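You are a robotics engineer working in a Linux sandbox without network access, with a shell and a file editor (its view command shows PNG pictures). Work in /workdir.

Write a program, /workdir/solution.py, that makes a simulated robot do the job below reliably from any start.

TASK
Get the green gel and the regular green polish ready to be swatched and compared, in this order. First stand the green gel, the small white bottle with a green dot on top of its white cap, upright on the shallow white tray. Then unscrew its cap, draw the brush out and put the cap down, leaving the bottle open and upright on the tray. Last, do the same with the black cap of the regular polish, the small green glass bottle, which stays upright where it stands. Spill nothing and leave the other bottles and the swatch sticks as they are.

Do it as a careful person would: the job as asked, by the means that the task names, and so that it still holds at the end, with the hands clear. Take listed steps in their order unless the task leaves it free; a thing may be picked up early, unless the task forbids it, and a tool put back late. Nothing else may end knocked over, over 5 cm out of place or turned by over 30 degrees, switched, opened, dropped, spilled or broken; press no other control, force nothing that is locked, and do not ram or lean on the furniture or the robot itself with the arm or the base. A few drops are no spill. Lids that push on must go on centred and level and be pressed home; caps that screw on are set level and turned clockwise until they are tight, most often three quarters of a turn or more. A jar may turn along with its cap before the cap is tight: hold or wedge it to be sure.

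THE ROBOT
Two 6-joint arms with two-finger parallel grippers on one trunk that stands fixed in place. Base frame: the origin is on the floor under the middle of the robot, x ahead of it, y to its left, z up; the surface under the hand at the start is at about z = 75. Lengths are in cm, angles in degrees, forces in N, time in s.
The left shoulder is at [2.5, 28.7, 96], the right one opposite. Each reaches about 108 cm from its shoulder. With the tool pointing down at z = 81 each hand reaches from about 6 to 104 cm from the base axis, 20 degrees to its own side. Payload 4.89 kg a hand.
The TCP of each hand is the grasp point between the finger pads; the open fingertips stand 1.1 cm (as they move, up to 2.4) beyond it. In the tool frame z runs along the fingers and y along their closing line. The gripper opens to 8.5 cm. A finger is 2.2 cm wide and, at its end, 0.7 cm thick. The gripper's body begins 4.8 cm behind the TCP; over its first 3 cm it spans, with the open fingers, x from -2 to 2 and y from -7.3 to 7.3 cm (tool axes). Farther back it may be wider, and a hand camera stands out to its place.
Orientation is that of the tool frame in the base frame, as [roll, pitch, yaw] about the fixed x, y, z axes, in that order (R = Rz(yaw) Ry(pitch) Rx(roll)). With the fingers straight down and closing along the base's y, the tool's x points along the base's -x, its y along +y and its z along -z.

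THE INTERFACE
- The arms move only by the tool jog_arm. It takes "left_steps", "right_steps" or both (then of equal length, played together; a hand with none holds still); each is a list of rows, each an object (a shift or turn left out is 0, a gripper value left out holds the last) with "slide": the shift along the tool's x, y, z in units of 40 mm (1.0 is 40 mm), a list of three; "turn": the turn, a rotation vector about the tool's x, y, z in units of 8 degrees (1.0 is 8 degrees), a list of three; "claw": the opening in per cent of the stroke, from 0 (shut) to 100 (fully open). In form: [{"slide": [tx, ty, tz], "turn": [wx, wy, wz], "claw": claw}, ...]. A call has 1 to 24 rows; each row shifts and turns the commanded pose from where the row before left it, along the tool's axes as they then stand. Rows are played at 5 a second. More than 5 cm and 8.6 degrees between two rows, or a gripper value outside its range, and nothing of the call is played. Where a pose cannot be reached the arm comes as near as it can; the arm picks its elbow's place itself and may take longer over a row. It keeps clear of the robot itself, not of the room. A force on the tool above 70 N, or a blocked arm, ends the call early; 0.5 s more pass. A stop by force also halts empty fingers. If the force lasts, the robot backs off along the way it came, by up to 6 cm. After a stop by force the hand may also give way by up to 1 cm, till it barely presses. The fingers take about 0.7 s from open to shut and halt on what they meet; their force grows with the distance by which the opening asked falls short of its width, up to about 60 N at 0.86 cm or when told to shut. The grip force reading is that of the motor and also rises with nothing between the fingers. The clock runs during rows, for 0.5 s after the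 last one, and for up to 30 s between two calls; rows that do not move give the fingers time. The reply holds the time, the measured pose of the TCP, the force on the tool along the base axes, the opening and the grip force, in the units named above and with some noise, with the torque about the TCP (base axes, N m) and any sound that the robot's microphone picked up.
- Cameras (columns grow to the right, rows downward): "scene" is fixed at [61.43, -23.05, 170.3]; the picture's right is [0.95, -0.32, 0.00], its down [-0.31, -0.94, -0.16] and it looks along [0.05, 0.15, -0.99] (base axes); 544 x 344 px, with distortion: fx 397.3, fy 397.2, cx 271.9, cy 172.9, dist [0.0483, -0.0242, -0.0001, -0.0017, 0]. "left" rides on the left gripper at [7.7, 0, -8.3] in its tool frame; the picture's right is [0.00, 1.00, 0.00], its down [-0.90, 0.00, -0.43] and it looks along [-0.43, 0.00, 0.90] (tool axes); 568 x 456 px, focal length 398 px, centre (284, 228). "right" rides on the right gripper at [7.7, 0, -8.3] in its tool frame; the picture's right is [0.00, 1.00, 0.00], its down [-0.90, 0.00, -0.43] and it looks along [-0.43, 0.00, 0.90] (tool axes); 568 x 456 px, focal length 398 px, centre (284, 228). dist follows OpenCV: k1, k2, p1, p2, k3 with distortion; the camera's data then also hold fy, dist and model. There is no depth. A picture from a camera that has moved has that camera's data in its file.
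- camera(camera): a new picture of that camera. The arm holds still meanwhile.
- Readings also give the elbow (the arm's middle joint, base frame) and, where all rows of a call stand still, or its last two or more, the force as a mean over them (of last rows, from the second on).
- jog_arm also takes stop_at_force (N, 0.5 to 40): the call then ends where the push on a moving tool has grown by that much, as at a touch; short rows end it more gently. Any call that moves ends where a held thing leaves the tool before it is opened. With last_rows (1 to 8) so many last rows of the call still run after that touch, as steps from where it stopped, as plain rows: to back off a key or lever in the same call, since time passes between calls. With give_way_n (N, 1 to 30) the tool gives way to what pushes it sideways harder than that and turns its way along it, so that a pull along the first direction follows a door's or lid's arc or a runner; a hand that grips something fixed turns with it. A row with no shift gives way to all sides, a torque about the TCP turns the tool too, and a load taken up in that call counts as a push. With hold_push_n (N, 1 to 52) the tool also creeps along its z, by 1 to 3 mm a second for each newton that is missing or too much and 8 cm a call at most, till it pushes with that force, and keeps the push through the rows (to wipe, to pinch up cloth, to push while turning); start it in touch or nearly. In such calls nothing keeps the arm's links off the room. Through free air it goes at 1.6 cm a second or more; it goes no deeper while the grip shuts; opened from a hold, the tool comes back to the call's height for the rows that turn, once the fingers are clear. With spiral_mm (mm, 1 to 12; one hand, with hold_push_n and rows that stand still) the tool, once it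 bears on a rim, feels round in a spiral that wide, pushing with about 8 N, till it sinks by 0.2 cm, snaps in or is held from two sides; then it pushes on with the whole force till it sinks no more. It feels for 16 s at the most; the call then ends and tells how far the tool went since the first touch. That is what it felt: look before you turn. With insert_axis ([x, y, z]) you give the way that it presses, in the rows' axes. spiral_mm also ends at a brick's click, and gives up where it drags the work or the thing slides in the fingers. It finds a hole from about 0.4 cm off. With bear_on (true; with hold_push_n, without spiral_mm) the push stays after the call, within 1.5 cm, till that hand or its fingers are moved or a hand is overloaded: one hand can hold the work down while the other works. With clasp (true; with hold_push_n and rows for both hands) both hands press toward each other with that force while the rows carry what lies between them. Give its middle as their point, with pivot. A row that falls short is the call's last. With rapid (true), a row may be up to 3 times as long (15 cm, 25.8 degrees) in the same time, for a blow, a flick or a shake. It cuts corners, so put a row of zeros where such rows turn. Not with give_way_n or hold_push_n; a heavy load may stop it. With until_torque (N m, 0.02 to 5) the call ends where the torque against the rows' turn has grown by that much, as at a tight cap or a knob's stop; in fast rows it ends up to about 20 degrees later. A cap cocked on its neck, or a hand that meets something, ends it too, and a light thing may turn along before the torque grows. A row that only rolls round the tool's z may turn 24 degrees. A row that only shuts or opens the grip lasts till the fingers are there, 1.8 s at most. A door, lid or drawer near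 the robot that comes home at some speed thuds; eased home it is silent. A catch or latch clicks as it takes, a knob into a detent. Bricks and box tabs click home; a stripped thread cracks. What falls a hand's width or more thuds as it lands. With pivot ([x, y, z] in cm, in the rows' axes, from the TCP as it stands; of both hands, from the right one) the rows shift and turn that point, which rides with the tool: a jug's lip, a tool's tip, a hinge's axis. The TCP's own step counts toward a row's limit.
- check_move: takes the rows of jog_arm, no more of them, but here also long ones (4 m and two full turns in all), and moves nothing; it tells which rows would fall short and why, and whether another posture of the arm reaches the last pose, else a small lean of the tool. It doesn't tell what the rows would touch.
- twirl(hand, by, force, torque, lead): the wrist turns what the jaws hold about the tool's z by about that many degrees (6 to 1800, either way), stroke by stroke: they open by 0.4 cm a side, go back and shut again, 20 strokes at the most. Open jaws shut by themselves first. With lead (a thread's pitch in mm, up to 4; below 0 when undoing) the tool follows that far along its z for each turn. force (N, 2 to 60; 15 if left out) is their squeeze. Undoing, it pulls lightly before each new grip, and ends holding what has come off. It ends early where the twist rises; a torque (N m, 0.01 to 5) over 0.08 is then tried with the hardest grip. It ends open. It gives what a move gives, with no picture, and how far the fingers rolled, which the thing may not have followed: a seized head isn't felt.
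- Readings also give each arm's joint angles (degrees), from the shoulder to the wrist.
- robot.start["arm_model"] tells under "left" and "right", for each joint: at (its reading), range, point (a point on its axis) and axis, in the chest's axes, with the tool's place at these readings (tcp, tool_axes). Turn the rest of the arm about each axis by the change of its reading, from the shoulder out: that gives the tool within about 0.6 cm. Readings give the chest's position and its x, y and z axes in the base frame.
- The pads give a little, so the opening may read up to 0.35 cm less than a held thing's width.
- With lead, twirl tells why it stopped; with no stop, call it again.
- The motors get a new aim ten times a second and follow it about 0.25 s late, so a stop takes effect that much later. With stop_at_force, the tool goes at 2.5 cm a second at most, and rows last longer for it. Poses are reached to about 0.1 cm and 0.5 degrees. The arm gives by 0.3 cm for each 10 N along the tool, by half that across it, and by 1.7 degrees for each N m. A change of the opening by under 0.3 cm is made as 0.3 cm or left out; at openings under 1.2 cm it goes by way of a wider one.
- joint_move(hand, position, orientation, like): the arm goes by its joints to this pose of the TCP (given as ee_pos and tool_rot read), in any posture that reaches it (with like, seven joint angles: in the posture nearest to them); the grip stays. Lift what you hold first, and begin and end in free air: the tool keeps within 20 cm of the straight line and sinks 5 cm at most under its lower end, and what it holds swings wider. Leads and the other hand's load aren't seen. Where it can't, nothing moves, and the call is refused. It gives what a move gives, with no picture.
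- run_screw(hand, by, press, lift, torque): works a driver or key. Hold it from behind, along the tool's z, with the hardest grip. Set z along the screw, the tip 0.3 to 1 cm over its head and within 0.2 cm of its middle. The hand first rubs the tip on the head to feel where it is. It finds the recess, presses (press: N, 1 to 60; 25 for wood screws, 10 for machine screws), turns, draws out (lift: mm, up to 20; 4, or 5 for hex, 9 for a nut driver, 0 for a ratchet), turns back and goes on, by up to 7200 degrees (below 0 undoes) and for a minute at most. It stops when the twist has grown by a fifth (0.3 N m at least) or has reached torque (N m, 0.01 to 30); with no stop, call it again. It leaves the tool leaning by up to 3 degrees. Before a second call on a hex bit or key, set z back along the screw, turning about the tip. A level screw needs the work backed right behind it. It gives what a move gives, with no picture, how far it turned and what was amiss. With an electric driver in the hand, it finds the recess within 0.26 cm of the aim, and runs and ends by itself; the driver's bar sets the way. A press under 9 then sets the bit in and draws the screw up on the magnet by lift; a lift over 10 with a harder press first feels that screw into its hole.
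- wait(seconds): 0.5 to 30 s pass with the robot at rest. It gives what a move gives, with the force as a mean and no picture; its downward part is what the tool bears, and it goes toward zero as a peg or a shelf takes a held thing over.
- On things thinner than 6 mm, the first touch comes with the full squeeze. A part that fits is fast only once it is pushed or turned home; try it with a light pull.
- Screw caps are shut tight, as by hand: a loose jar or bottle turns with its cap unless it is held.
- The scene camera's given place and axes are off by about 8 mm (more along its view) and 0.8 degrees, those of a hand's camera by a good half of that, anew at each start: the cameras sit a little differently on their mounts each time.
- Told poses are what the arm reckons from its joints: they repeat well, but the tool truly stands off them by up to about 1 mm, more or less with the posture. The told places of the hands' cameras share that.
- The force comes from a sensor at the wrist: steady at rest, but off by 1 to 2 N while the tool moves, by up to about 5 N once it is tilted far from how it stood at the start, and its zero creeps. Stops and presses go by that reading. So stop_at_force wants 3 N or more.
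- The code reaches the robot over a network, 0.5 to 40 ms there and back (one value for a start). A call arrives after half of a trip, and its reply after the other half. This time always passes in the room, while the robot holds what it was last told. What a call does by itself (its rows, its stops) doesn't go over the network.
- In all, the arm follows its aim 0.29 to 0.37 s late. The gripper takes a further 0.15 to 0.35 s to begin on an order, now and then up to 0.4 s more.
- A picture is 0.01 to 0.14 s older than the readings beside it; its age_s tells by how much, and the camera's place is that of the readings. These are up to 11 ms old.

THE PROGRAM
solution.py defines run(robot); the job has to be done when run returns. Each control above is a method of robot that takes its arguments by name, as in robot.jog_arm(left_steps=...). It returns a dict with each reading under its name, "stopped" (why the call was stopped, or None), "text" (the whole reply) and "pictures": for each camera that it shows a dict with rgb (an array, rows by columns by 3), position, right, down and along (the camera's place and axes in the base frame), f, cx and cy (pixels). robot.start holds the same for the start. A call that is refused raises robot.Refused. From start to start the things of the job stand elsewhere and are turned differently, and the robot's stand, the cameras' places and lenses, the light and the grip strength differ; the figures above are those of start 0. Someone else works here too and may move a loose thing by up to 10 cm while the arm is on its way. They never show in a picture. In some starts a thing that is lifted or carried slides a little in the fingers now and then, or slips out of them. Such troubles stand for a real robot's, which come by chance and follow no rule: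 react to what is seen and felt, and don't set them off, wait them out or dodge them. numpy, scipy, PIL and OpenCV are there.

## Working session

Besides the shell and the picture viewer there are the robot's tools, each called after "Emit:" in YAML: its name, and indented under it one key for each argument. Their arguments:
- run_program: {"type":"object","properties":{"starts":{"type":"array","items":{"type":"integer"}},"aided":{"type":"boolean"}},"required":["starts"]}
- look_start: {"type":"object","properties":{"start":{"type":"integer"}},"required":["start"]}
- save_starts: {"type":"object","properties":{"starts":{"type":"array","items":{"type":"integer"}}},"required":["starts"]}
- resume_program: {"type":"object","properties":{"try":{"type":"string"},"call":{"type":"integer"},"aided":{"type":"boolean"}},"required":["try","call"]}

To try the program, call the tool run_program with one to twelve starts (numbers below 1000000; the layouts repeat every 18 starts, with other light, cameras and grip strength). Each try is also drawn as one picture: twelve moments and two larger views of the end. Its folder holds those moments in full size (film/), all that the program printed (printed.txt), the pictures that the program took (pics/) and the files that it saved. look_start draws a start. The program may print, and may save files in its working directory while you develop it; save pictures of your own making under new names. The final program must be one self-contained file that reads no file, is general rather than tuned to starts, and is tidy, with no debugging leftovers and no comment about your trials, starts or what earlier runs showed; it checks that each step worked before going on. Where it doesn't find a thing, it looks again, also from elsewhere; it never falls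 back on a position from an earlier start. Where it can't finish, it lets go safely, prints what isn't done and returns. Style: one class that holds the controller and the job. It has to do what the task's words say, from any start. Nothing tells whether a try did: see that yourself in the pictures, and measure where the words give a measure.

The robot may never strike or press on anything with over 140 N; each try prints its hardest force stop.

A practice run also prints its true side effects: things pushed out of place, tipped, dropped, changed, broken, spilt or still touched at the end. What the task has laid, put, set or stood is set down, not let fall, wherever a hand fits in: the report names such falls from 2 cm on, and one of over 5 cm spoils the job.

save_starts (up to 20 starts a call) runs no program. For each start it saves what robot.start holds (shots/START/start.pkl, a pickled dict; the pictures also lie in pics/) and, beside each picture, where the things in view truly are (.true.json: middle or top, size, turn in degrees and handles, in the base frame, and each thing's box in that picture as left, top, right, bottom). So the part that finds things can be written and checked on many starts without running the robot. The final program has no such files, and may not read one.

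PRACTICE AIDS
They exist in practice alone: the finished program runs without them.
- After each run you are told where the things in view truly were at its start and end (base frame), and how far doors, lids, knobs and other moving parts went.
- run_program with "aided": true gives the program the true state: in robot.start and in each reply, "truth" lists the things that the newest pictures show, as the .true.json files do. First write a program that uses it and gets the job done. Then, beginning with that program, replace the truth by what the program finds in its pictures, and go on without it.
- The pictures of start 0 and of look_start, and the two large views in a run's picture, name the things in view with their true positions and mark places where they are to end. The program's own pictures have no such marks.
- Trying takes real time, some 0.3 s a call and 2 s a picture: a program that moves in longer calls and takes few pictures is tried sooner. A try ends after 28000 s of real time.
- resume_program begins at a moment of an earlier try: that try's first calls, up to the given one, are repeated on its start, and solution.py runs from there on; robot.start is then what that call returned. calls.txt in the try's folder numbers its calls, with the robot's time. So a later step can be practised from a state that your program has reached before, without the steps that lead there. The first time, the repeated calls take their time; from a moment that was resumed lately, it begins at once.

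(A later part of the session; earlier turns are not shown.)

Emit:
run_program:
  starts: [36,39,40,42,43,44,45,49]
  aided: true

```text
start 36: the program ran to its end; ended at 651 s after 380 calls; force stops 0; side effects: none; picture: runs/014_start36/film.png
truly, at the start (base frame, cm): green gel bottle middle [98.1, -14.6, 77.7], turned -117.0 degrees; white swatch tray middle [64.6, -22.6, 75.6], turned 180.0 degrees; green polish bottle middle [71.0, 5.0, 77.6], turned -90.0 degrees; brush cap middle [71.0, 5.0, 79.2], turned -90.0 degrees; lint-free wipe middle [83.9, -44.1, 75.0], its own corners [[81.1, -40.6, 75.0], [80.5, -46.8, 75.1], [86.7, -47.6, 75.0], [87.3, -41.4, 75.1]], 100% lying open; drill switch middle [83.5, -55.9, 77.3], slid to 0.0 (shut 0.0, open 0.7); lint-free wipe middle [85.6, -36.6, 75.0], its own corners [[82.2, -33.7, 75.0], [82.8, -39.8, 75.0], [89.0, -39.5, 75.0], [88.4, -33.3, 75.0]], 100% lying open; nail drill middle [83.5, -57.0, 76.0], turned -90.0 degrees; purple swatch stick middle [87.6, -28.5, 75.3], turned -178.0 degrees; cleanser dispenser lid middle [98.2, -37.5, 85.0], turned to 0.0 degrees (shut 0.0, open 125.0); glass brush dish middle [90.5, -51.5, 76.8], turned -90.0 degrees; remover dispenser lid middle [99.2, -47.5, 85.0], turned to 0.0 degrees (shut 0.0, open 125.0); orange swatch stick middle [88.2, -25.3, 75.3], turned 178.0 degrees; drill bit middle [83.5, -65.5, 76.0], turned to -0.0 degrees (shut 0.0, open 360.0); pink swatch stick middle [87.8, -22.2, 75.3], turned -179.0 degrees; buffing block middle [89.5, -61.0, 76.2], turned -86.0 degrees
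truly, at the end (base frame, cm): green gel bottle middle [64.5, -22.5, 78.0], turned -117.0 degrees; white swatch tray middle [64.6, -22.6, 75.6], turned 179.0 degrees; green polish bottle middle [71.1, 5.0, 77.6], turned -88.0 degrees; brush cap middle [70.0, -41.0, 75.9], turned 166.0 degrees; drill switch middle [83.5, -55.9, 77.3], slid to 0.0 (shut 0.0, open 0.7)
truly, parts that move: drill switch slides from 0 (shut) to 7 (open) mm: 0 at the start, 0 to 0 on the way, 0 at the end; cleanser dispenser lid turns from 0 (shut) to 125 (open) degrees: 0 at the start, 0 to 0 on the way, 0 at the end; remover dispenser lid turns from 0 (shut) to 125 (open) degrees: 0 at the start, 0 to 0 on the way, 0 at the end; drill bit turns from 0 (shut) to 360 (open) degrees: -0 at the start, -0 to -0 on the way, -0 at the end; ninety-nine second button slides from 0 (shut) to 2 (open) mm: -0 at the start, -0 to -0 on the way, -0 at the end; sixty second button slides from 0 (shut) to 2 (open) mm: -0 at the start, -0 to -0 on the way, -0 at the end; thirty second button slides from 0 (shut) to 2 (open) mm: -0 at the start, -0 to -0 on the way, -0 at the end; curing lamp tray slides from 0 (shut) to 125 (open) mm: 0 at the start, 0 to 0 on the way, 0 at the end
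Both bottles stand open, the gel on the tray.

start 39: the program ran to its end; ended at 499 s after 289 calls; force stops 0; side effects: none; picture: runs/014_start39/film.png
truly, at the start (base frame, cm): green gel bottle middle [98.1, -4.6, 77.7], turned -117.0 degrees; white swatch tray middle [62.4, -6.3, 75.6], turned 14.0 degrees; green polish bottle middle [71.0, 15.0, 77.6], turned -90.0 degrees; lint-free wipe middle [83.9, -34.1, 75.0], its own corners [[81.1, -30.6, 75.0], [80.5, -36.8, 75.1], [86.7, -37.6, 75.0], [87.3, -31.5, 75.1]], 100% lying open; lint-free wipe middle [85.6, -26.6, 75.0], its own corners [[82.2, -23.7, 75.0], [82.8, -29.9, 75.0], [89.0, -29.5, 75.0], [88.4, -23.3, 75.0]], 100% lying open; brush cap middle [71.0, 15.0, 79.2], turned -90.0 degrees; nail drill middle [83.5, -47.0, 76.0], turned -90.0 degrees; purple swatch stick middle [87.6, -18.5, 75.3], turned -178.0 degrees; cleanser dispenser lid middle [98.2, -27.5, 85.0], turned to 0.0 degrees (shut 0.0, open 125.0); orange swatch stick middle [88.2, -15.3, 75.3], turned 178.0 degrees; glass brush dish middle [90.5, -41.5, 76.8], turned -90.0 degrees; pink swatch stick middle [87.8, -12.2, 75.3], turned -179.0 degrees; remover dispenser lid middle [99.2, -37.5, 85.0], turned to 0.0 degrees (shut 0.0, open 125.0); cleanser dispenser middle [98.5, -27.5, 80.0], turned -90.0 degrees; drill bit middle [83.5, -55.5, 76.0], turned to -0.0 degrees (shut 0.0, open 360.0); buffing block middle [89.5, -51.0, 76.2], turned -86.0 degrees
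truly, at the end (base frame, cm): green gel bottle middle [64.1, -10.0, 78.0], turned -118.0 degrees; white swatch tray middle [62.4, -6.3, 75.6], turned 14.0 degrees; green polish bottle middle [71.0, 15.0, 77.6], turned -89.0 degrees; emery board middle [81.5, -65.5, 75.2], turned -89.0 degrees; practice tip stick middle [81.3, 65.3, 75.2], turned -90.0 degrees
truly, parts that move: cleanser dispenser lid turns from 0 (shut) to 125 (open) degrees: 0 at the start, 0 to 0 on the way, 0 at the end; remover dispenser lid turns from 0 (shut) to 125 (open) degrees: 0 at the start, 0 to 0 on the way, 0 at the end; drill bit turns from 0 (shut) to 360 (open) degrees: -0 at the start, -0 to -0 on the way, -0 at the end; drill switch slides from 0 (shut) to 7 (open) mm: 0 at the start, 0 to 0 on the way, 0 at the end; ninety-nine second button slides from 0 (shut) to 2 (open) mm: -0 at the start, -0 to -0 on the way, -0 at the end; sixty second button slides from 0 (shut) to 2 (open) mm: -0 at the start, -0 to -0 on the way, -0 at the end; thirty second button slides from 0 (shut) to 2 (open) mm: -0 at the start, -0 to -0 on the way, -0 at the end; curing lamp tray slides from 0 (shut) to 125 (open) mm: 0 at the start, 0 to 0 on the way, 0 at the end
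Both bottles stand open, the gel on the tray.

start 40: the program ran to its end; ended at 559 s after 340 calls; force stops 0; side effects: none; picture: runs/014_start40/film.png
truly, at the start (base frame, cm): green gel bottle middle [98.1, -4.6, 77.7], turned -117.0 degrees; white swatch tray middle [62.5, -15.4, 75.6], turned -172.0 degrees; green polish bottle middle [71.0, 15.0, 77.6], turned -90.0 degrees; brush cap middle [71.0, 15.0, 79.2], turned -90.0 degrees; lint-free wipe middle [83.9, -34.1, 75.0], its own corners [[81.1, -30.6, 75.0], [80.5, -36.8, 75.1], [86.7, -37.6, 75.0], [87.3, -31.5, 75.1]], 100% lying open; lint-free wipe middle [85.6, -26.6, 75.0], its own corners [[82.2, -23.7, 75.0], [82.8, -29.9, 75.0], [89.0, -29.5, 75.0], [88.4, -23.3, 75.0]], 100% lying open; nail drill middle [83.5, -47.0, 76.0], turned -90.0 degrees; purple swatch stick middle [87.6, -18.5, 75.3], turned -178.0 degrees; cleanser dispenser lid middle [98.2, -27.5, 85.0], turned to 0.0 degrees (shut 0.0, open 125.0); glass brush dish middle [90.5, -41.5, 76.8], turned -90.0 degrees; orange swatch stick middle [88.2, -15.3, 75.3], turned 178.0 degrees; remover dispenser lid middle [99.2, -37.5, 85.0], turned to 0.0 degrees (shut 0.0, open 125.0); pink swatch stick middle [87.8, -12.2, 75.3], turned -179.0 degrees; cleanser dispenser middle [98.5, -27.5, 80.0], turned -90.0 degrees; drill bit middle [83.5, -55.5, 76.0], turned to -0.0 degrees (shut 0.0, open 360.0); buffing block middle [89.5, -51.0, 76.2], turned -86.0 degrees
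truly, at the end (base frame, cm): green gel bottle middle [63.1, -15.2, 78.0], turned -118.0 degrees; white swatch tray middle [62.5, -15.4, 75.6], turned -172.0 degrees; green polish bottle middle [71.1, 15.0, 77.6], turned -90.0 degrees; emery board middle [81.5, -65.5, 75.2], turned -89.0 degrees
truly, parts that move: cleanser dispenser lid turns from 0 (shut) to 125 (open) degrees: 0 at the start, 0 to 0 on the way, 0 at the end; remover dispenser lid turns from 0 (shut) to 125 (open) degrees: 0 at the start, 0 to 0 on the way, 0 at the end; drill bit turns from 0 (shut) to 360 (open) degrees: -0 at the start, -0 to -0 on the way, -0 at the end; drill switch slides from 0 (shut) to 7 (open) mm: 0 at the start, 0 to 0 on the way, 0 at the end; ninety-nine second button slides from 0 (shut) to 2 (open) mm: -0 at the start, -0 to -0 on the way, -0 at the end; curing lamp tray slides from 0 (shut) to 125 (open) mm: 0 at the start, 0 to 0 on the way, 0 at the end
Both bottles stand open, the gel on the tray.

start 42: the program ran to its end; ended at 642 s after 379 calls; force stops 0; side effects: none; picture: runs/014_start42/film.png
truly, at the start (base frame, cm): green gel bottle middle [93.1, -9.6, 77.7], turned -117.0 degrees; white swatch tray middle [59.2, -26.2, 75.6], turned -179.0 degrees; green polish bottle middle [66.0, 10.0, 77.6], turned -90.0 degrees; lint-free wipe middle [78.9, -39.1, 75.0], its own corners [[76.1, -35.6, 75.0], [75.5, -41.8, 75.1], [81.7, -42.6, 75.0], [82.3, -36.4, 75.1]], 100% lying open; drill switch middle [78.5, -50.9, 77.3], slid to 0.0 (shut 0.0, open 0.7); nail drill middle [78.5, -52.0, 76.0], turned -90.0 degrees; cleanser dispenser lid middle [93.2, -32.5, 85.0], turned to 0.0 degrees (shut 0.0, open 125.0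); remover dispenser lid middle [94.2, -42.5, 85.0], turned to 0.0 degrees (shut 0.0, open 125.0); lint-free wipe middle [80.6, -31.6, 75.0], its own corners [[77.2, -28.7, 75.0], [77.8, -34.9, 75.0], [84.0, -34.5, 75.0], [83.4, -28.3, 75.0]], 100% lying open; glass brush dish middle [85.5, -46.5, 76.8], turned -90.0 degrees; brush cap middle [66.0, 10.0, 79.2], turned -90.0 degrees; purple swatch stick middle [82.6, -23.5, 75.3], turned -178.0 degrees; cleanser dispenser middle [93.5, -32.5, 80.0], turned -90.0 degrees; remover dispenser middle [94.5, -42.5, 80.0], turned -90.0 degrees; buffing block middle [84.5, -56.0, 76.2], turned -86.0 degrees; drill bit middle [78.5, -60.5, 76.0], turned to -0.0 degrees (shut 0.0, open 360.0)
truly, at the end (base frame, cm): green gel bottle middle [59.4, -25.9, 78.0], turned -117.0 degrees; white swatch tray middle [59.2, -26.2, 75.6], turned -179.0 degrees; green polish bottle middle [65.8, 10.0, 77.6], turned -91.0 degrees; brush cap middle [66.2, -43.5, 75.9], turned -178.0 degrees; practice tip stick middle [76.3, 60.3, 75.2], turned -90.0 degrees; emery board middle [76.5, -70.5, 75.2], turned -89.0 degrees; drill bit middle [78.5, -60.5, 76.0], turned to -0.0 degrees (shut 0.0, open 360.0); dusting brush middle [83.0, -70.0, 78.7], turned -90.0 degrees; practice tip stick middle [79.4, 60.2, 75.2], turned -92.0 degrees; nail drill middle [78.5, -52.0, 76.0], turned -90.0 degrees
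truly, parts that move: drill switch slides from 0 (shut) to 7 (open) mm: 0 at the start, 0 to 0 on the way, 0 at the end; cleanser dispenser lid turns from 0 (shut) to 125 (open) degrees: 0 at the start, 0 to 0 on the way, 0 at the end; remover dispenser lid turns from 0 (shut) to 125 (open) degrees: 0 at the start, 0 to 0 on the way, 0 at the end; drill bit turns from 0 (shut) to 360 (open) degrees: -0 at the start, -0 to -0 on the way, -0 at the end; ninety-nine second button slides from 0 (shut) to 2 (open) mm: -0 at the start, -0 to -0 on the way, -0 at the end; thirty second button slides from 0 (shut) to 2 (open) mm: -0 at the start, -0 to -0 on the way, -0 at the end; sixty second button slides from 0 (shut) to 2 (open) mm: -0 at the start, -0 to -0 on the way, -0 at the end; curing lamp tray slides from 0 (shut) to 125 (open) mm: 0 at the start, 0 to 0 on the way, 0 at the end
Both bottles stand open, the gel on the tray.

start 43: the program ran to its end; ended at 265 s after 175 calls; force stops 0; side effects: swatch tray tipped; swatch tray on the floor; swatch tray was pushed out of place; picture: runs/014_start43/film.png
truly, at the start (base frame, cm): green gel bottle middle [93.1, -9.6, 77.7], turned -117.0 degrees; white swatch tray middle [56.7, -22.6, 75.6], turned -137.0 degrees; green polish bottle middle [66.0, 10.0, 77.6], turned -90.0 degrees; brush cap middle [66.0, 10.0, 79.2], turned -90.0 degrees; lint-free wipe middle [78.9, -39.1, 75.0], its own corners [[76.1, -35.6, 75.0], [75.5, -41.8, 75.1], [81.7, -42.6, 75.0], [82.3, -36.4, 75.1]], 100% lying open; drill switch middle [78.5, -50.9, 77.3], slid to 0.0 (shut 0.0, open 0.7); nail drill middle [78.5, -52.0, 76.0], turned -90.0 degrees; lint-free wipe middle [80.6, -31.6, 75.0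], its own corners [[77.2, -28.7, 75.0], [77.8, -34.9, 75.0], [84.0, -34.5, 75.0], [83.4, -28.3, 75.0]], 100% lying open; cleanser dispenser lid middle [93.2, -32.5, 85.0], turned to 0.0 degrees (shut 0.0, open 125.0); glass brush dish middle [85.5, -46.5, 76.8], turned -90.0 degrees; remover dispenser lid middle [94.2, -42.5, 85.0], turned to 0.0 degrees (shut 0.0, open 125.0); purple swatch stick middle [82.6, -23.5, 75.3], turned -178.0 degrees; buffing block middle [84.5, -56.0, 76.2], turned -86.0 degrees; drill bit middle [78.5, -60.5, 76.0], turned to -0.0 degrees (shut 0.0, open 360.0); cleanser dispenser middle [93.5, -32.5, 80.0], turned -90.0 degrees; remover dispenser middle [94.5, -42.5, 80.0], turned -90.0 degrees
truly, at the end (base frame, cm): green gel bottle middle [56.5, -18.9, 77.6], turned -123.0 degrees; green polish bottle middle [66.0, 10.0, 77.6], turned -90.0 degrees; brush cap middle [56.5, -18.9, 79.2], turned -123.0 degrees; brush cap middle [66.0, 10.0, 79.2], turned -90.0 degrees; purple swatch stick middle [82.6, -23.5, 75.3], turned -178.0 degrees; pink swatch stick middle [82.8, -17.2, 75.3], turned -179.0 degrees; orange swatch stick middle [83.2, -20.3, 75.3], turned 178.0 degrees; lint-free wipe middle [80.6, -31.6, 75.0], its own corners [[77.2, -28.7, 75.0], [77.8, -34.9, 75.0], [84.0, -34.5, 75.0], [83.4, -28.3, 75.0]], 100% lying open; practice tip stick middle [76.3, 60.3, 75.2], turned -90.0 degrees; brush cap middle [82.8, -2.4, 76.0], turned -47.0 degrees; green swatch stick middle [83.1, -6.3, 75.3], turned -177.0 degrees; lint-free wipe middle [78.9, -39.1, 75.0], its own corners [[76.1, -35.6, 75.0], [75.5, -41.8, 75.1], [81.7, -42.6, 75.0], [82.3, -36.4, 75.1]], 100% lying open; practice tip stick middle [79.4, 60.2, 75.2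], turned -92.0 degrees; cleanser dispenser lid middle [93.2, -32.5, 85.0], turned to 0.0 degrees (shut 0.0, open 125.0)
truly, parts that move: drill switch slides from 0 (shut) to 7 (open) mm: 0 at the start, 0 to 0 on the way, 0 at the end; cleanser dispenser lid turns from 0 (shut) to 125 (open) degrees: 0 at the start, 0 to 0 on the way, 0 at the end; remover dispenser lid turns from 0 (shut) to 125 (open) degrees: 0 at the start, 0 to 0 on the way, 0 at the end; drill bit turns from 0 (shut) to 360 (open) degrees: -0 at the start, -0 to -0 on the way, -0 at the end; ninety-nine second button slides from 0 (shut) to 2 (open) mm: -0 at the start, -0 to -0 on the way, -0 at the end; sixty second button slides from 0 (shut) to 2 (open) mm: -0 at the start, -0 to -0 on the way, -0 at the end; thirty second button slides from 0 (shut) to 2 (open) mm: -0 at the start, -0 to -0 on the way, -0 at the end; dryer fan turns from 0 (shut) to 360 (open) degrees: -0 at the start, -0 to -0 on the way, -0 at the end
Stopped, since the gel finds no level ground. Not done: stand the green gel on the tray; open the green gel; open the green polish.

start 44: the program ran to its end; ended at 586 s after 338 calls; force stops 0; side effects: none; picture: runs/014_start44/film.png
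truly, at the start (base frame, cm): green gel bottle middle [93.1, -9.6, 77.7], turned -117.0 degrees; white swatch tray middle [62.2, -11.4, 75.6], turned 146.0 degrees; green polish bottle middle [66.0, 10.0, 77.6], turned -90.0 degrees; brush cap middle [66.0, 10.0, 79.2], turned -90.0 degrees; lint-free wipe middle [78.9, -39.1, 75.0], its own corners [[76.1, -35.6, 75.0], [75.5, -41.8, 75.1], [81.7, -42.6, 75.0], [82.3, -36.4, 75.1]], 100% lying open; lint-free wipe middle [80.6, -31.6, 75.0], its own corners [[77.2, -28.7, 75.0], [77.8, -34.9, 75.0], [84.0, -34.5, 75.0], [83.4, -28.3, 75.0]], 100% lying open; drill switch middle [78.5, -50.9, 77.3], slid to 0.0 (shut 0.0, open 0.7); cleanser dispenser lid middle [93.2, -32.5, 85.0], turned to 0.0 degrees (shut 0.0, open 125.0); purple swatch stick middle [82.6, -23.5, 75.3], turned -178.0 degrees; nail drill middle [78.5, -52.0, 76.0], turned -90.0 degrees; orange swatch stick middle [83.2, -20.3, 75.3], turned 178.0 degrees; remover dispenser lid middle [94.2, -42.5, 85.0], turned to 0.0 degrees (shut 0.0, open 125.0); pink swatch stick middle [82.8, -17.2, 75.3], turned -179.0 degrees; glass brush dish middle [85.5, -46.5, 76.8], turned -90.0 degrees; cleanser dispenser middle [93.5, -32.5, 80.0], turned -90.0 degrees; remover dispenser middle [94.5, -42.5, 80.0], turned -90.0 degrees
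truly, at the end (base frame, cm): green gel bottle middle [62.0, -11.4, 78.0], turned -130.0 degrees; white swatch tray middle [62.2, -11.4, 75.6], turned 146.0 degrees; green polish bottle middle [66.1, 9.8, 77.6], turned -90.0 degrees; practice tip stick middle [76.3, 60.3, 75.2], turned -90.0 degrees; emery board middle [76.5, -70.5, 75.2], turned -89.0 degrees; drill bit middle [78.5, -60.5, 76.0], turned to -0.0 degrees (shut 0.0, open 360.0); practice tip stick middle [79.4, 60.2, 75.2], turned -92.0 degrees; dusting brush middle [83.0, -70.0, 78.7], turned -90.0 degrees; nail drill middle [78.5, -52.0, 76.0], turned -90.0 degrees
truly, parts that move: drill switch slides from 0 (shut) to 7 (open) mm: 0 at the start, 0 to 0 on the way, 0 at the end; cleanser dispenser lid turns from 0 (shut) to 125 (open) degrees: 0 at the start, 0 to 0 on the way, 0 at the end; remover dispenser lid turns from 0 (shut) to 125 (open) degrees: 0 at the start, 0 to 0 on the way, 0 at the end; drill bit turns from 0 (shut) to 360 (open) degrees: -0 at the start, -0 to -0 on the way, -0 at the end; ninety-nine second button slides from 0 (shut) to 2 (open) mm: -0 at the start, -0 to -0 on the way, -0 at the end; thirty second button slides from 0 (shut) to 2 (open) mm: -0 at the start, -0 to -0 on the way, -0 at the end; sixty second button slides from 0 (shut) to 2 (open) mm: -0 at the start, -0 to -0 on the way, -0 at the end; dryer fan turns from 0 (shut) to 360 (open) degrees: -0 at the start, -0 to -0 on the way, -0 at the end
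Both bottles stand open, the gel on the tray.

start 45: the program ran to its end; ended at 636 s after 388 calls; force stops 0; side effects: none; picture: runs/014_start45/film.png
truly, at the start (base frame, cm): green gel bottle middle [93.1, -4.6, 77.7], turned -117.0 degrees; white swatch tray middle [54.7, -14.7, 75.6], turned 0.0 degrees; green polish bottle middle [66.0, 15.0, 77.6], turned -90.0 degrees; lint-free wipe middle [80.6, -26.6, 75.0], its own corners [[77.2, -23.7, 75.0], [77.8, -29.9, 75.0], [84.0, -29.5, 75.0], [83.4, -23.3, 75.0]], 100% lying open; purple swatch stick middle [82.6, -18.5, 75.3], turned -178.0 degrees; lint-free wipe middle [78.9, -34.1, 75.0], its own corners [[76.1, -30.6, 75.0], [75.5, -36.8, 75.1], [81.7, -37.6, 75.0], [82.3, -31.4, 75.1]], 100% lying open; brush cap middle [66.0, 15.0, 79.2], turned -90.0 degrees; orange swatch stick middle [83.2, -15.3, 75.3], turned 178.0 degrees; pink swatch stick middle [82.8, -12.2, 75.3], turned -179.0 degrees; cleanser dispenser lid middle [93.2, -27.5, 85.0], turned to 0.0 degrees (shut 0.0, open 125.0); drill switch middle [78.5, -45.9, 77.3], slid to 0.0 (shut 0.0, open 0.7); nail drill middle [78.5, -47.0, 76.0], turned -90.0 degrees; cleanser dispenser middle [93.5, -27.5, 80.0], turned -90.0 degrees; green swatch stick middle [83.1, -1.3, 75.3], turned -177.0 degrees; glass brush dish middle [85.5, -41.5, 76.8], turned -90.0 degrees; remover dispenser lid middle [94.2, -37.5, 85.0], turned to 0.0 degrees (shut 0.0, open 125.0)
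truly, at the end (base frame, cm): green gel bottle middle [54.4, -14.6, 78.0], turned -120.0 degrees; white swatch tray middle [54.7, -14.7, 75.6], turned 0.0 degrees; green polish bottle middle [66.0, 15.0, 77.6], turned -89.0 degrees; emery board middle [76.5, -65.5, 75.2], turned -89.0 degrees; practice tip stick middle [76.3, 65.3, 75.2], turned -90.0 degrees; drill bit middle [78.5, -55.5, 76.0], turned to -0.0 degrees (shut 0.0, open 360.0); dusting brush middle [83.0, -65.0, 78.7], turned -90.0 degrees; practice tip stick middle [79.4, 65.2, 75.2], turned -92.0 degrees
truly, parts that move: cleanser dispenser lid turns from 0 (shut) to 125 (open) degrees: 0 at the start, 0 to 0 on the way, 0 at the end; drill switch slides from 0 (shut) to 7 (open) mm: 0 at the start, 0 to 0 on the way, 0 at the end; remover dispenser lid turns from 0 (shut) to 125 (open) degrees: 0 at the start, 0 to 0 on the way, 0 at the end; thirty second button slides from 0 (shut) to 2 (open) mm: -0 at the start, -0 to -0 on the way, -0 at the end; sixty second button slides from 0 (shut) to 2 (open) mm: -0 at the start, -0 to -0 on the way, -0 at the end; ninety-nine second button slides from 0 (shut) to 2 (open) mm: -0 at the start, -0 to -0 on the way, -0 at the end; dryer fan turns from 0 (shut) to 360 (open) degrees: -0 at the start, -0 to -0 on the way, -0 at the end; drill bit turns from 0 (shut) to 360 (open) degrees: -0 at the start, -0 to -0 on the way, -0 at the end
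Both bottles stand open, the gel on the tray.

start 49: the program ran to its end; ended at 548 s after 325 calls; force stops 0; side effects: none; picture: runs/014_start49/film.png
truly, at the start (base frame, cm): green gel bottle middle [93.1, -9.6, 77.7], turned -117.0 degrees; white swatch tray middle [59.2, -27.1, 75.6], turned 20.0 degrees; green polish bottle middle [66.0, 10.0, 77.6], turned -90.0 degrees; brush cap middle [66.0, 10.0, 79.2], turned -90.0 degrees; lint-free wipe middle [78.9, -39.1, 75.0], its own corners [[76.1, -35.6, 75.0], [75.5, -41.8, 75.1], [81.7, -42.6, 75.0], [82.3, -36.4, 75.1]], 100% lying open; lint-free wipe middle [80.6, -31.6, 75.0], its own corners [[77.2, -28.7, 75.0], [77.8, -34.9, 75.0], [84.0, -34.5, 75.0], [83.4, -28.3, 75.0]], 100% lying open; drill switch middle [78.5, -50.9, 77.3], slid to 0.0 (shut 0.0, open 0.7); cleanser dispenser lid middle [93.2, -32.5, 85.0], turned to 0.0 degrees (shut 0.0, open 125.0); purple swatch stick middle [82.6, -23.5, 75.3], turned -178.0 degrees; nail drill middle [78.5, -52.0, 76.0], turned -90.0 degrees; orange swatch stick middle [83.2, -20.3, 75.3], turned 178.0 degrees; remover dispenser lid middle [94.2, -42.5, 85.0], turned to 0.0 degrees (shut 0.0, open 125.0); yellow swatch stick middle [84.5, 17.6, 75.3], turned 179.0 degrees; glass brush dish middle [85.5, -46.5, 76.8], turned -90.0 degrees; pink swatch stick middle [82.8, -17.2, 75.3], turned -179.0 degrees; cleanser dispenser middle [93.5, -32.5, 80.0], turned -90.0 degrees
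truly, at the end (base frame, cm): green gel bottle middle [58.8, -26.8, 78.0], turned -101.0 degrees; white swatch tray middle [59.2, -27.1, 75.6], turned 20.0 degrees; green polish bottle middle [66.2, 9.9, 77.6], turned -87.0 degrees; brush cap middle [65.5, -42.0, 75.9], turned 0.0 degrees; practice tip stick middle [76.3, 60.3, 75.2], turned -90.0 degrees; emery board middle [76.5, -70.5, 75.2], turned -89.0 degrees; drill bit middle [78.5, -60.5, 76.0], turned to -0.0 degrees (shut 0.0, open 360.0); dusting brush middle [83.0, -70.0, 78.7], turned -90.0 degrees; practice tip stick middle [79.4, 60.2, 75.2], turned -92.0 degrees; nail drill middle [78.5, -52.0, 76.0], turned -90.0 degrees
truly, parts that move: drill switch slides from 0 (shut) to 7 (open) mm: 0 at the start, 0 to 0 on the way, 0 at the end; cleanser dispenser lid turns from 0 (shut) to 125 (open) degrees: 0 at the start, 0 to 0 on the way, 0 at the end; remover dispenser lid turns from 0 (shut) to 125 (open) degrees: 0 at the start, 0 to 0 on the way, 0 at the end; drill bit turns from 0 (shut) to 360 (open) degrees: -0 at the start, -0 to -0 on the way, -0 at the end; ninety-nine second button slides from 0 (shut) to 2 (open) mm: -0 at the start, -0 to -0 on the way, -0 at the end; thirty second button slides from 0 (shut) to 2 (open) mm: -0 at the start, -0 to -0 on the way, -0 at the end; dryer fan turns from 0 (shut) to 360 (open) degrees: -0 at the start, -0 to -0 on the way, -0 at the end; sixty second button slides from 0 (shut) to 2 (open) mm: -0 at the start, -0 to -0 on the way, -0 at the end
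Both bottles stand open, the gel on the tray.
```

```bash
cd /workdir; grep -v ' pic \|grip(\|fit_sight\|follow_tray\|survey(' runs/014_start43/log.txt | sed -n '/FAULT/,$p' | cut -c1-170
```

```text
FAULT gel slips
   #47 TRUE green gel bottle ([84.3, -10.2, 77.7], -120.0, 0)
#47 t=70.3 carry_gel(right,arr) -> [-0.18, -0.08, 7.1] [29s]   
#66 t=108.1 locate(gel) -> None [68s] {'polish': '[65.95, 9.52, 75.05]', 'gel': '[84.19, -10.17, 75.05]'}  
#66 t=108.1 gel_in_place() -> False [0s]   
#66 t=108.1 plan_pick() -> (right,arr) [0s]   
#77 t=125.3 pinpoint(right,gel,8,arr) -> True [22s] {'polish': '[65.95, 9.52, 75.05]', 'gel': '[84.21, -10.15, 75.05]'}  
#82 t=131.5 still_there(right,gel) -> True [1s] {'polish': '[65.95, 9.52, 75.05]', 'gel': '[84.21, -10.15, 75.05]'}  
#86 t=138.6 pick_gel(right,arr) -> True [52s]   
#86 t=138.6 plan_carry(arr,[56.5, -22.5, 75.0]) -> ([84.21, -10.15, 77.0],[81.31, -10.0, 77.0],[78.4, -10.0, 77.0],[75.5, -10.06, 77.0]) [0s]   
   #88 TRUE green gel bottle ([84.0, -10.1, 77.8], -119.0, 1)
#89 t=140.4 carry_gel(right,arr) -> [-0.15, -0.07, 9.41] [7s]   
   #92 !! jog_arm t=144.2 stopped in row 3 (right hand): the force on the tool changed by as much as was asked; the commanded pose now lies on the row's line, as far alon
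#94 t=146.8 set_down(right,[-0.15, -0.07, 9.41]) -> None [12s]   
#112 t=183.1 locate(gel) -> None [65s] {'polish': '[65.94, 9.53, 75.05]', 'gel': '[83.92, -10.1, 75.05]'}  
#112 t=183.1 gel_in_place() -> False [0s]   
#112 t=183.1 plan_pick() -> (right,arr) [0s]   
#123 t=200.1 pinpoint(right,gel,8,arr) -> True [25s] {'polish': '[65.94, 9.53, 75.05]', 'gel': '[83.91, -10.07, 75.05]'}  
#128 t=206.0 still_there(right,gel) -> True [1s] {'polish': '[65.94, 9.53, 75.05]', 'gel': '[83.91, -10.07, 75.05]'}  
#132 t=213.1 pick_gel(right,arr) -> True [58s]   
#132 t=213.1 plan_carry(arr,[56.5, -22.5, 75.0]) -> ([83.91, -10.07, 77.0],[80.96, -10.0, 77.0],[77.99, -10.0, 77.0],[75.03, -10.16, 77.0]) [0s]   
   #134 TRUE green gel bottle ([84.0, -10.1, 79.7], -119.0, 0)
   #136 TRUE green gel bottle ([81.0, -10.0, 79.5], -119.0, 0)
   #138 TRUE green gel bottle ([77.9, -9.8, 77.8], -124.0, 2)
   #140 TRUE green gel bottle ([75.0, -9.9, 77.8], -123.0, 3)
   #142 TRUE green gel bottle ([72.4, -11.4, 77.7], -123.0, 2)
   #144 TRUE green gel bottle ([70.3, -13.5, 77.7], -123.0, 2)
   #146 TRUE green gel bottle ([68.2, -15.6, 77.8], -123.0, 2)
   #148 TRUE green gel bottle ([66.1, -17.8, 77.7], -123.0, 2)
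   #148 TRUE white swatch tray ([56.0, -23.1, 75.6], -138.0, 0)
   #150 TRUE green gel bottle ([63.9, -19.7, 77.8], -123.0, 2)
   #150 TRUE white swatch tray ([53.8, -24.7, 75.6], -142.0, 0)
   #152 TRUE green gel bottle ([61.1, -20.9, 77.7], -123.0, 2)
   #152 TRUE white swatch tray ([51.3, -26.2, 75.6], -145.0, 0)
   #154 TRUE green gel bottle ([58.4, -21.7, 77.8], -123.0, 2)
   #154 TRUE white swatch tray ([48.8, -27.4, 75.6], -146.0, 0)
   #156 !! jog_arm t=234.7 None ['heard: thud, thud']
   #156 TRUE green gel bottle ([56.4, -22.4, 77.8], -123.0, 2)
   #156 TRUE white swatch tray ([37.6, -29.3, 1.1], -24.0, 178)
#157 t=234.7 carry_gel(right,arr) -> [-0.23, -0.05, 6.93] [74s]   
   #158 TRUE white swatch tray ([37.7, -29.3, 0.6], -23.0, 180)
   #160 !! jog_arm t=238.5 stopped in row 3 (right hand): the force on the tool changed by as much as was asked; the commanded pose now lies on the row's line, as far alo
   #161 TRUE green gel bottle ([56.4, -22.4, 79.7], -123.0, 2)
   #162 TRUE green gel bottle ([59.9, -22.4, 77.8], -123.0, 2)
   #163 !! jog_arm t=243.3 stopped in row 4 (right hand): the force on the tool changed by as much as was asked; the commanded pose now lies on the row's line, as far alo
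   #164 TRUE green gel bottle ([59.9, -22.4, 79.6], -123.0, 1)
   #165 TRUE green gel bottle ([52.9, -22.4, 77.8], -123.0, 1)
   #166 !! jog_arm t=248.4 stopped in row 4 (right hand): the force on the tool changed by as much as was asked; the commanded pose now lies on the row's line, as far alo
   #167 TRUE green gel bottle ([52.9, -22.4, 79.7], -123.0, 1)
   #168 TRUE green gel bottle ([56.5, -18.9, 77.8], -123.0, 1)
   #169 !! jog_arm t=253.2 stopped in row 3 (right hand): the force on the tool changed by as much as was asked; the commanded pose now lies on the row's line, as far alo
   #170 TRUE green gel bottle ([56.5, -18.9, 79.6], -123.0, 1)
   #171 !! jog_arm t=257.3 stopped in row 9 (right hand): the force on the tool changed by as much as was asked; the commanded pose now lies on the row's line, as far alo
   #171 TRUE green gel bottle ([56.5, -18.9, 77.7], -123.0, 1)
mounts [0.0, 0.0, 0.0, 0.0, 0.0, 0.0] [0.17, 0.01, 0.04, -0.03, 0.01, -0.02]
```

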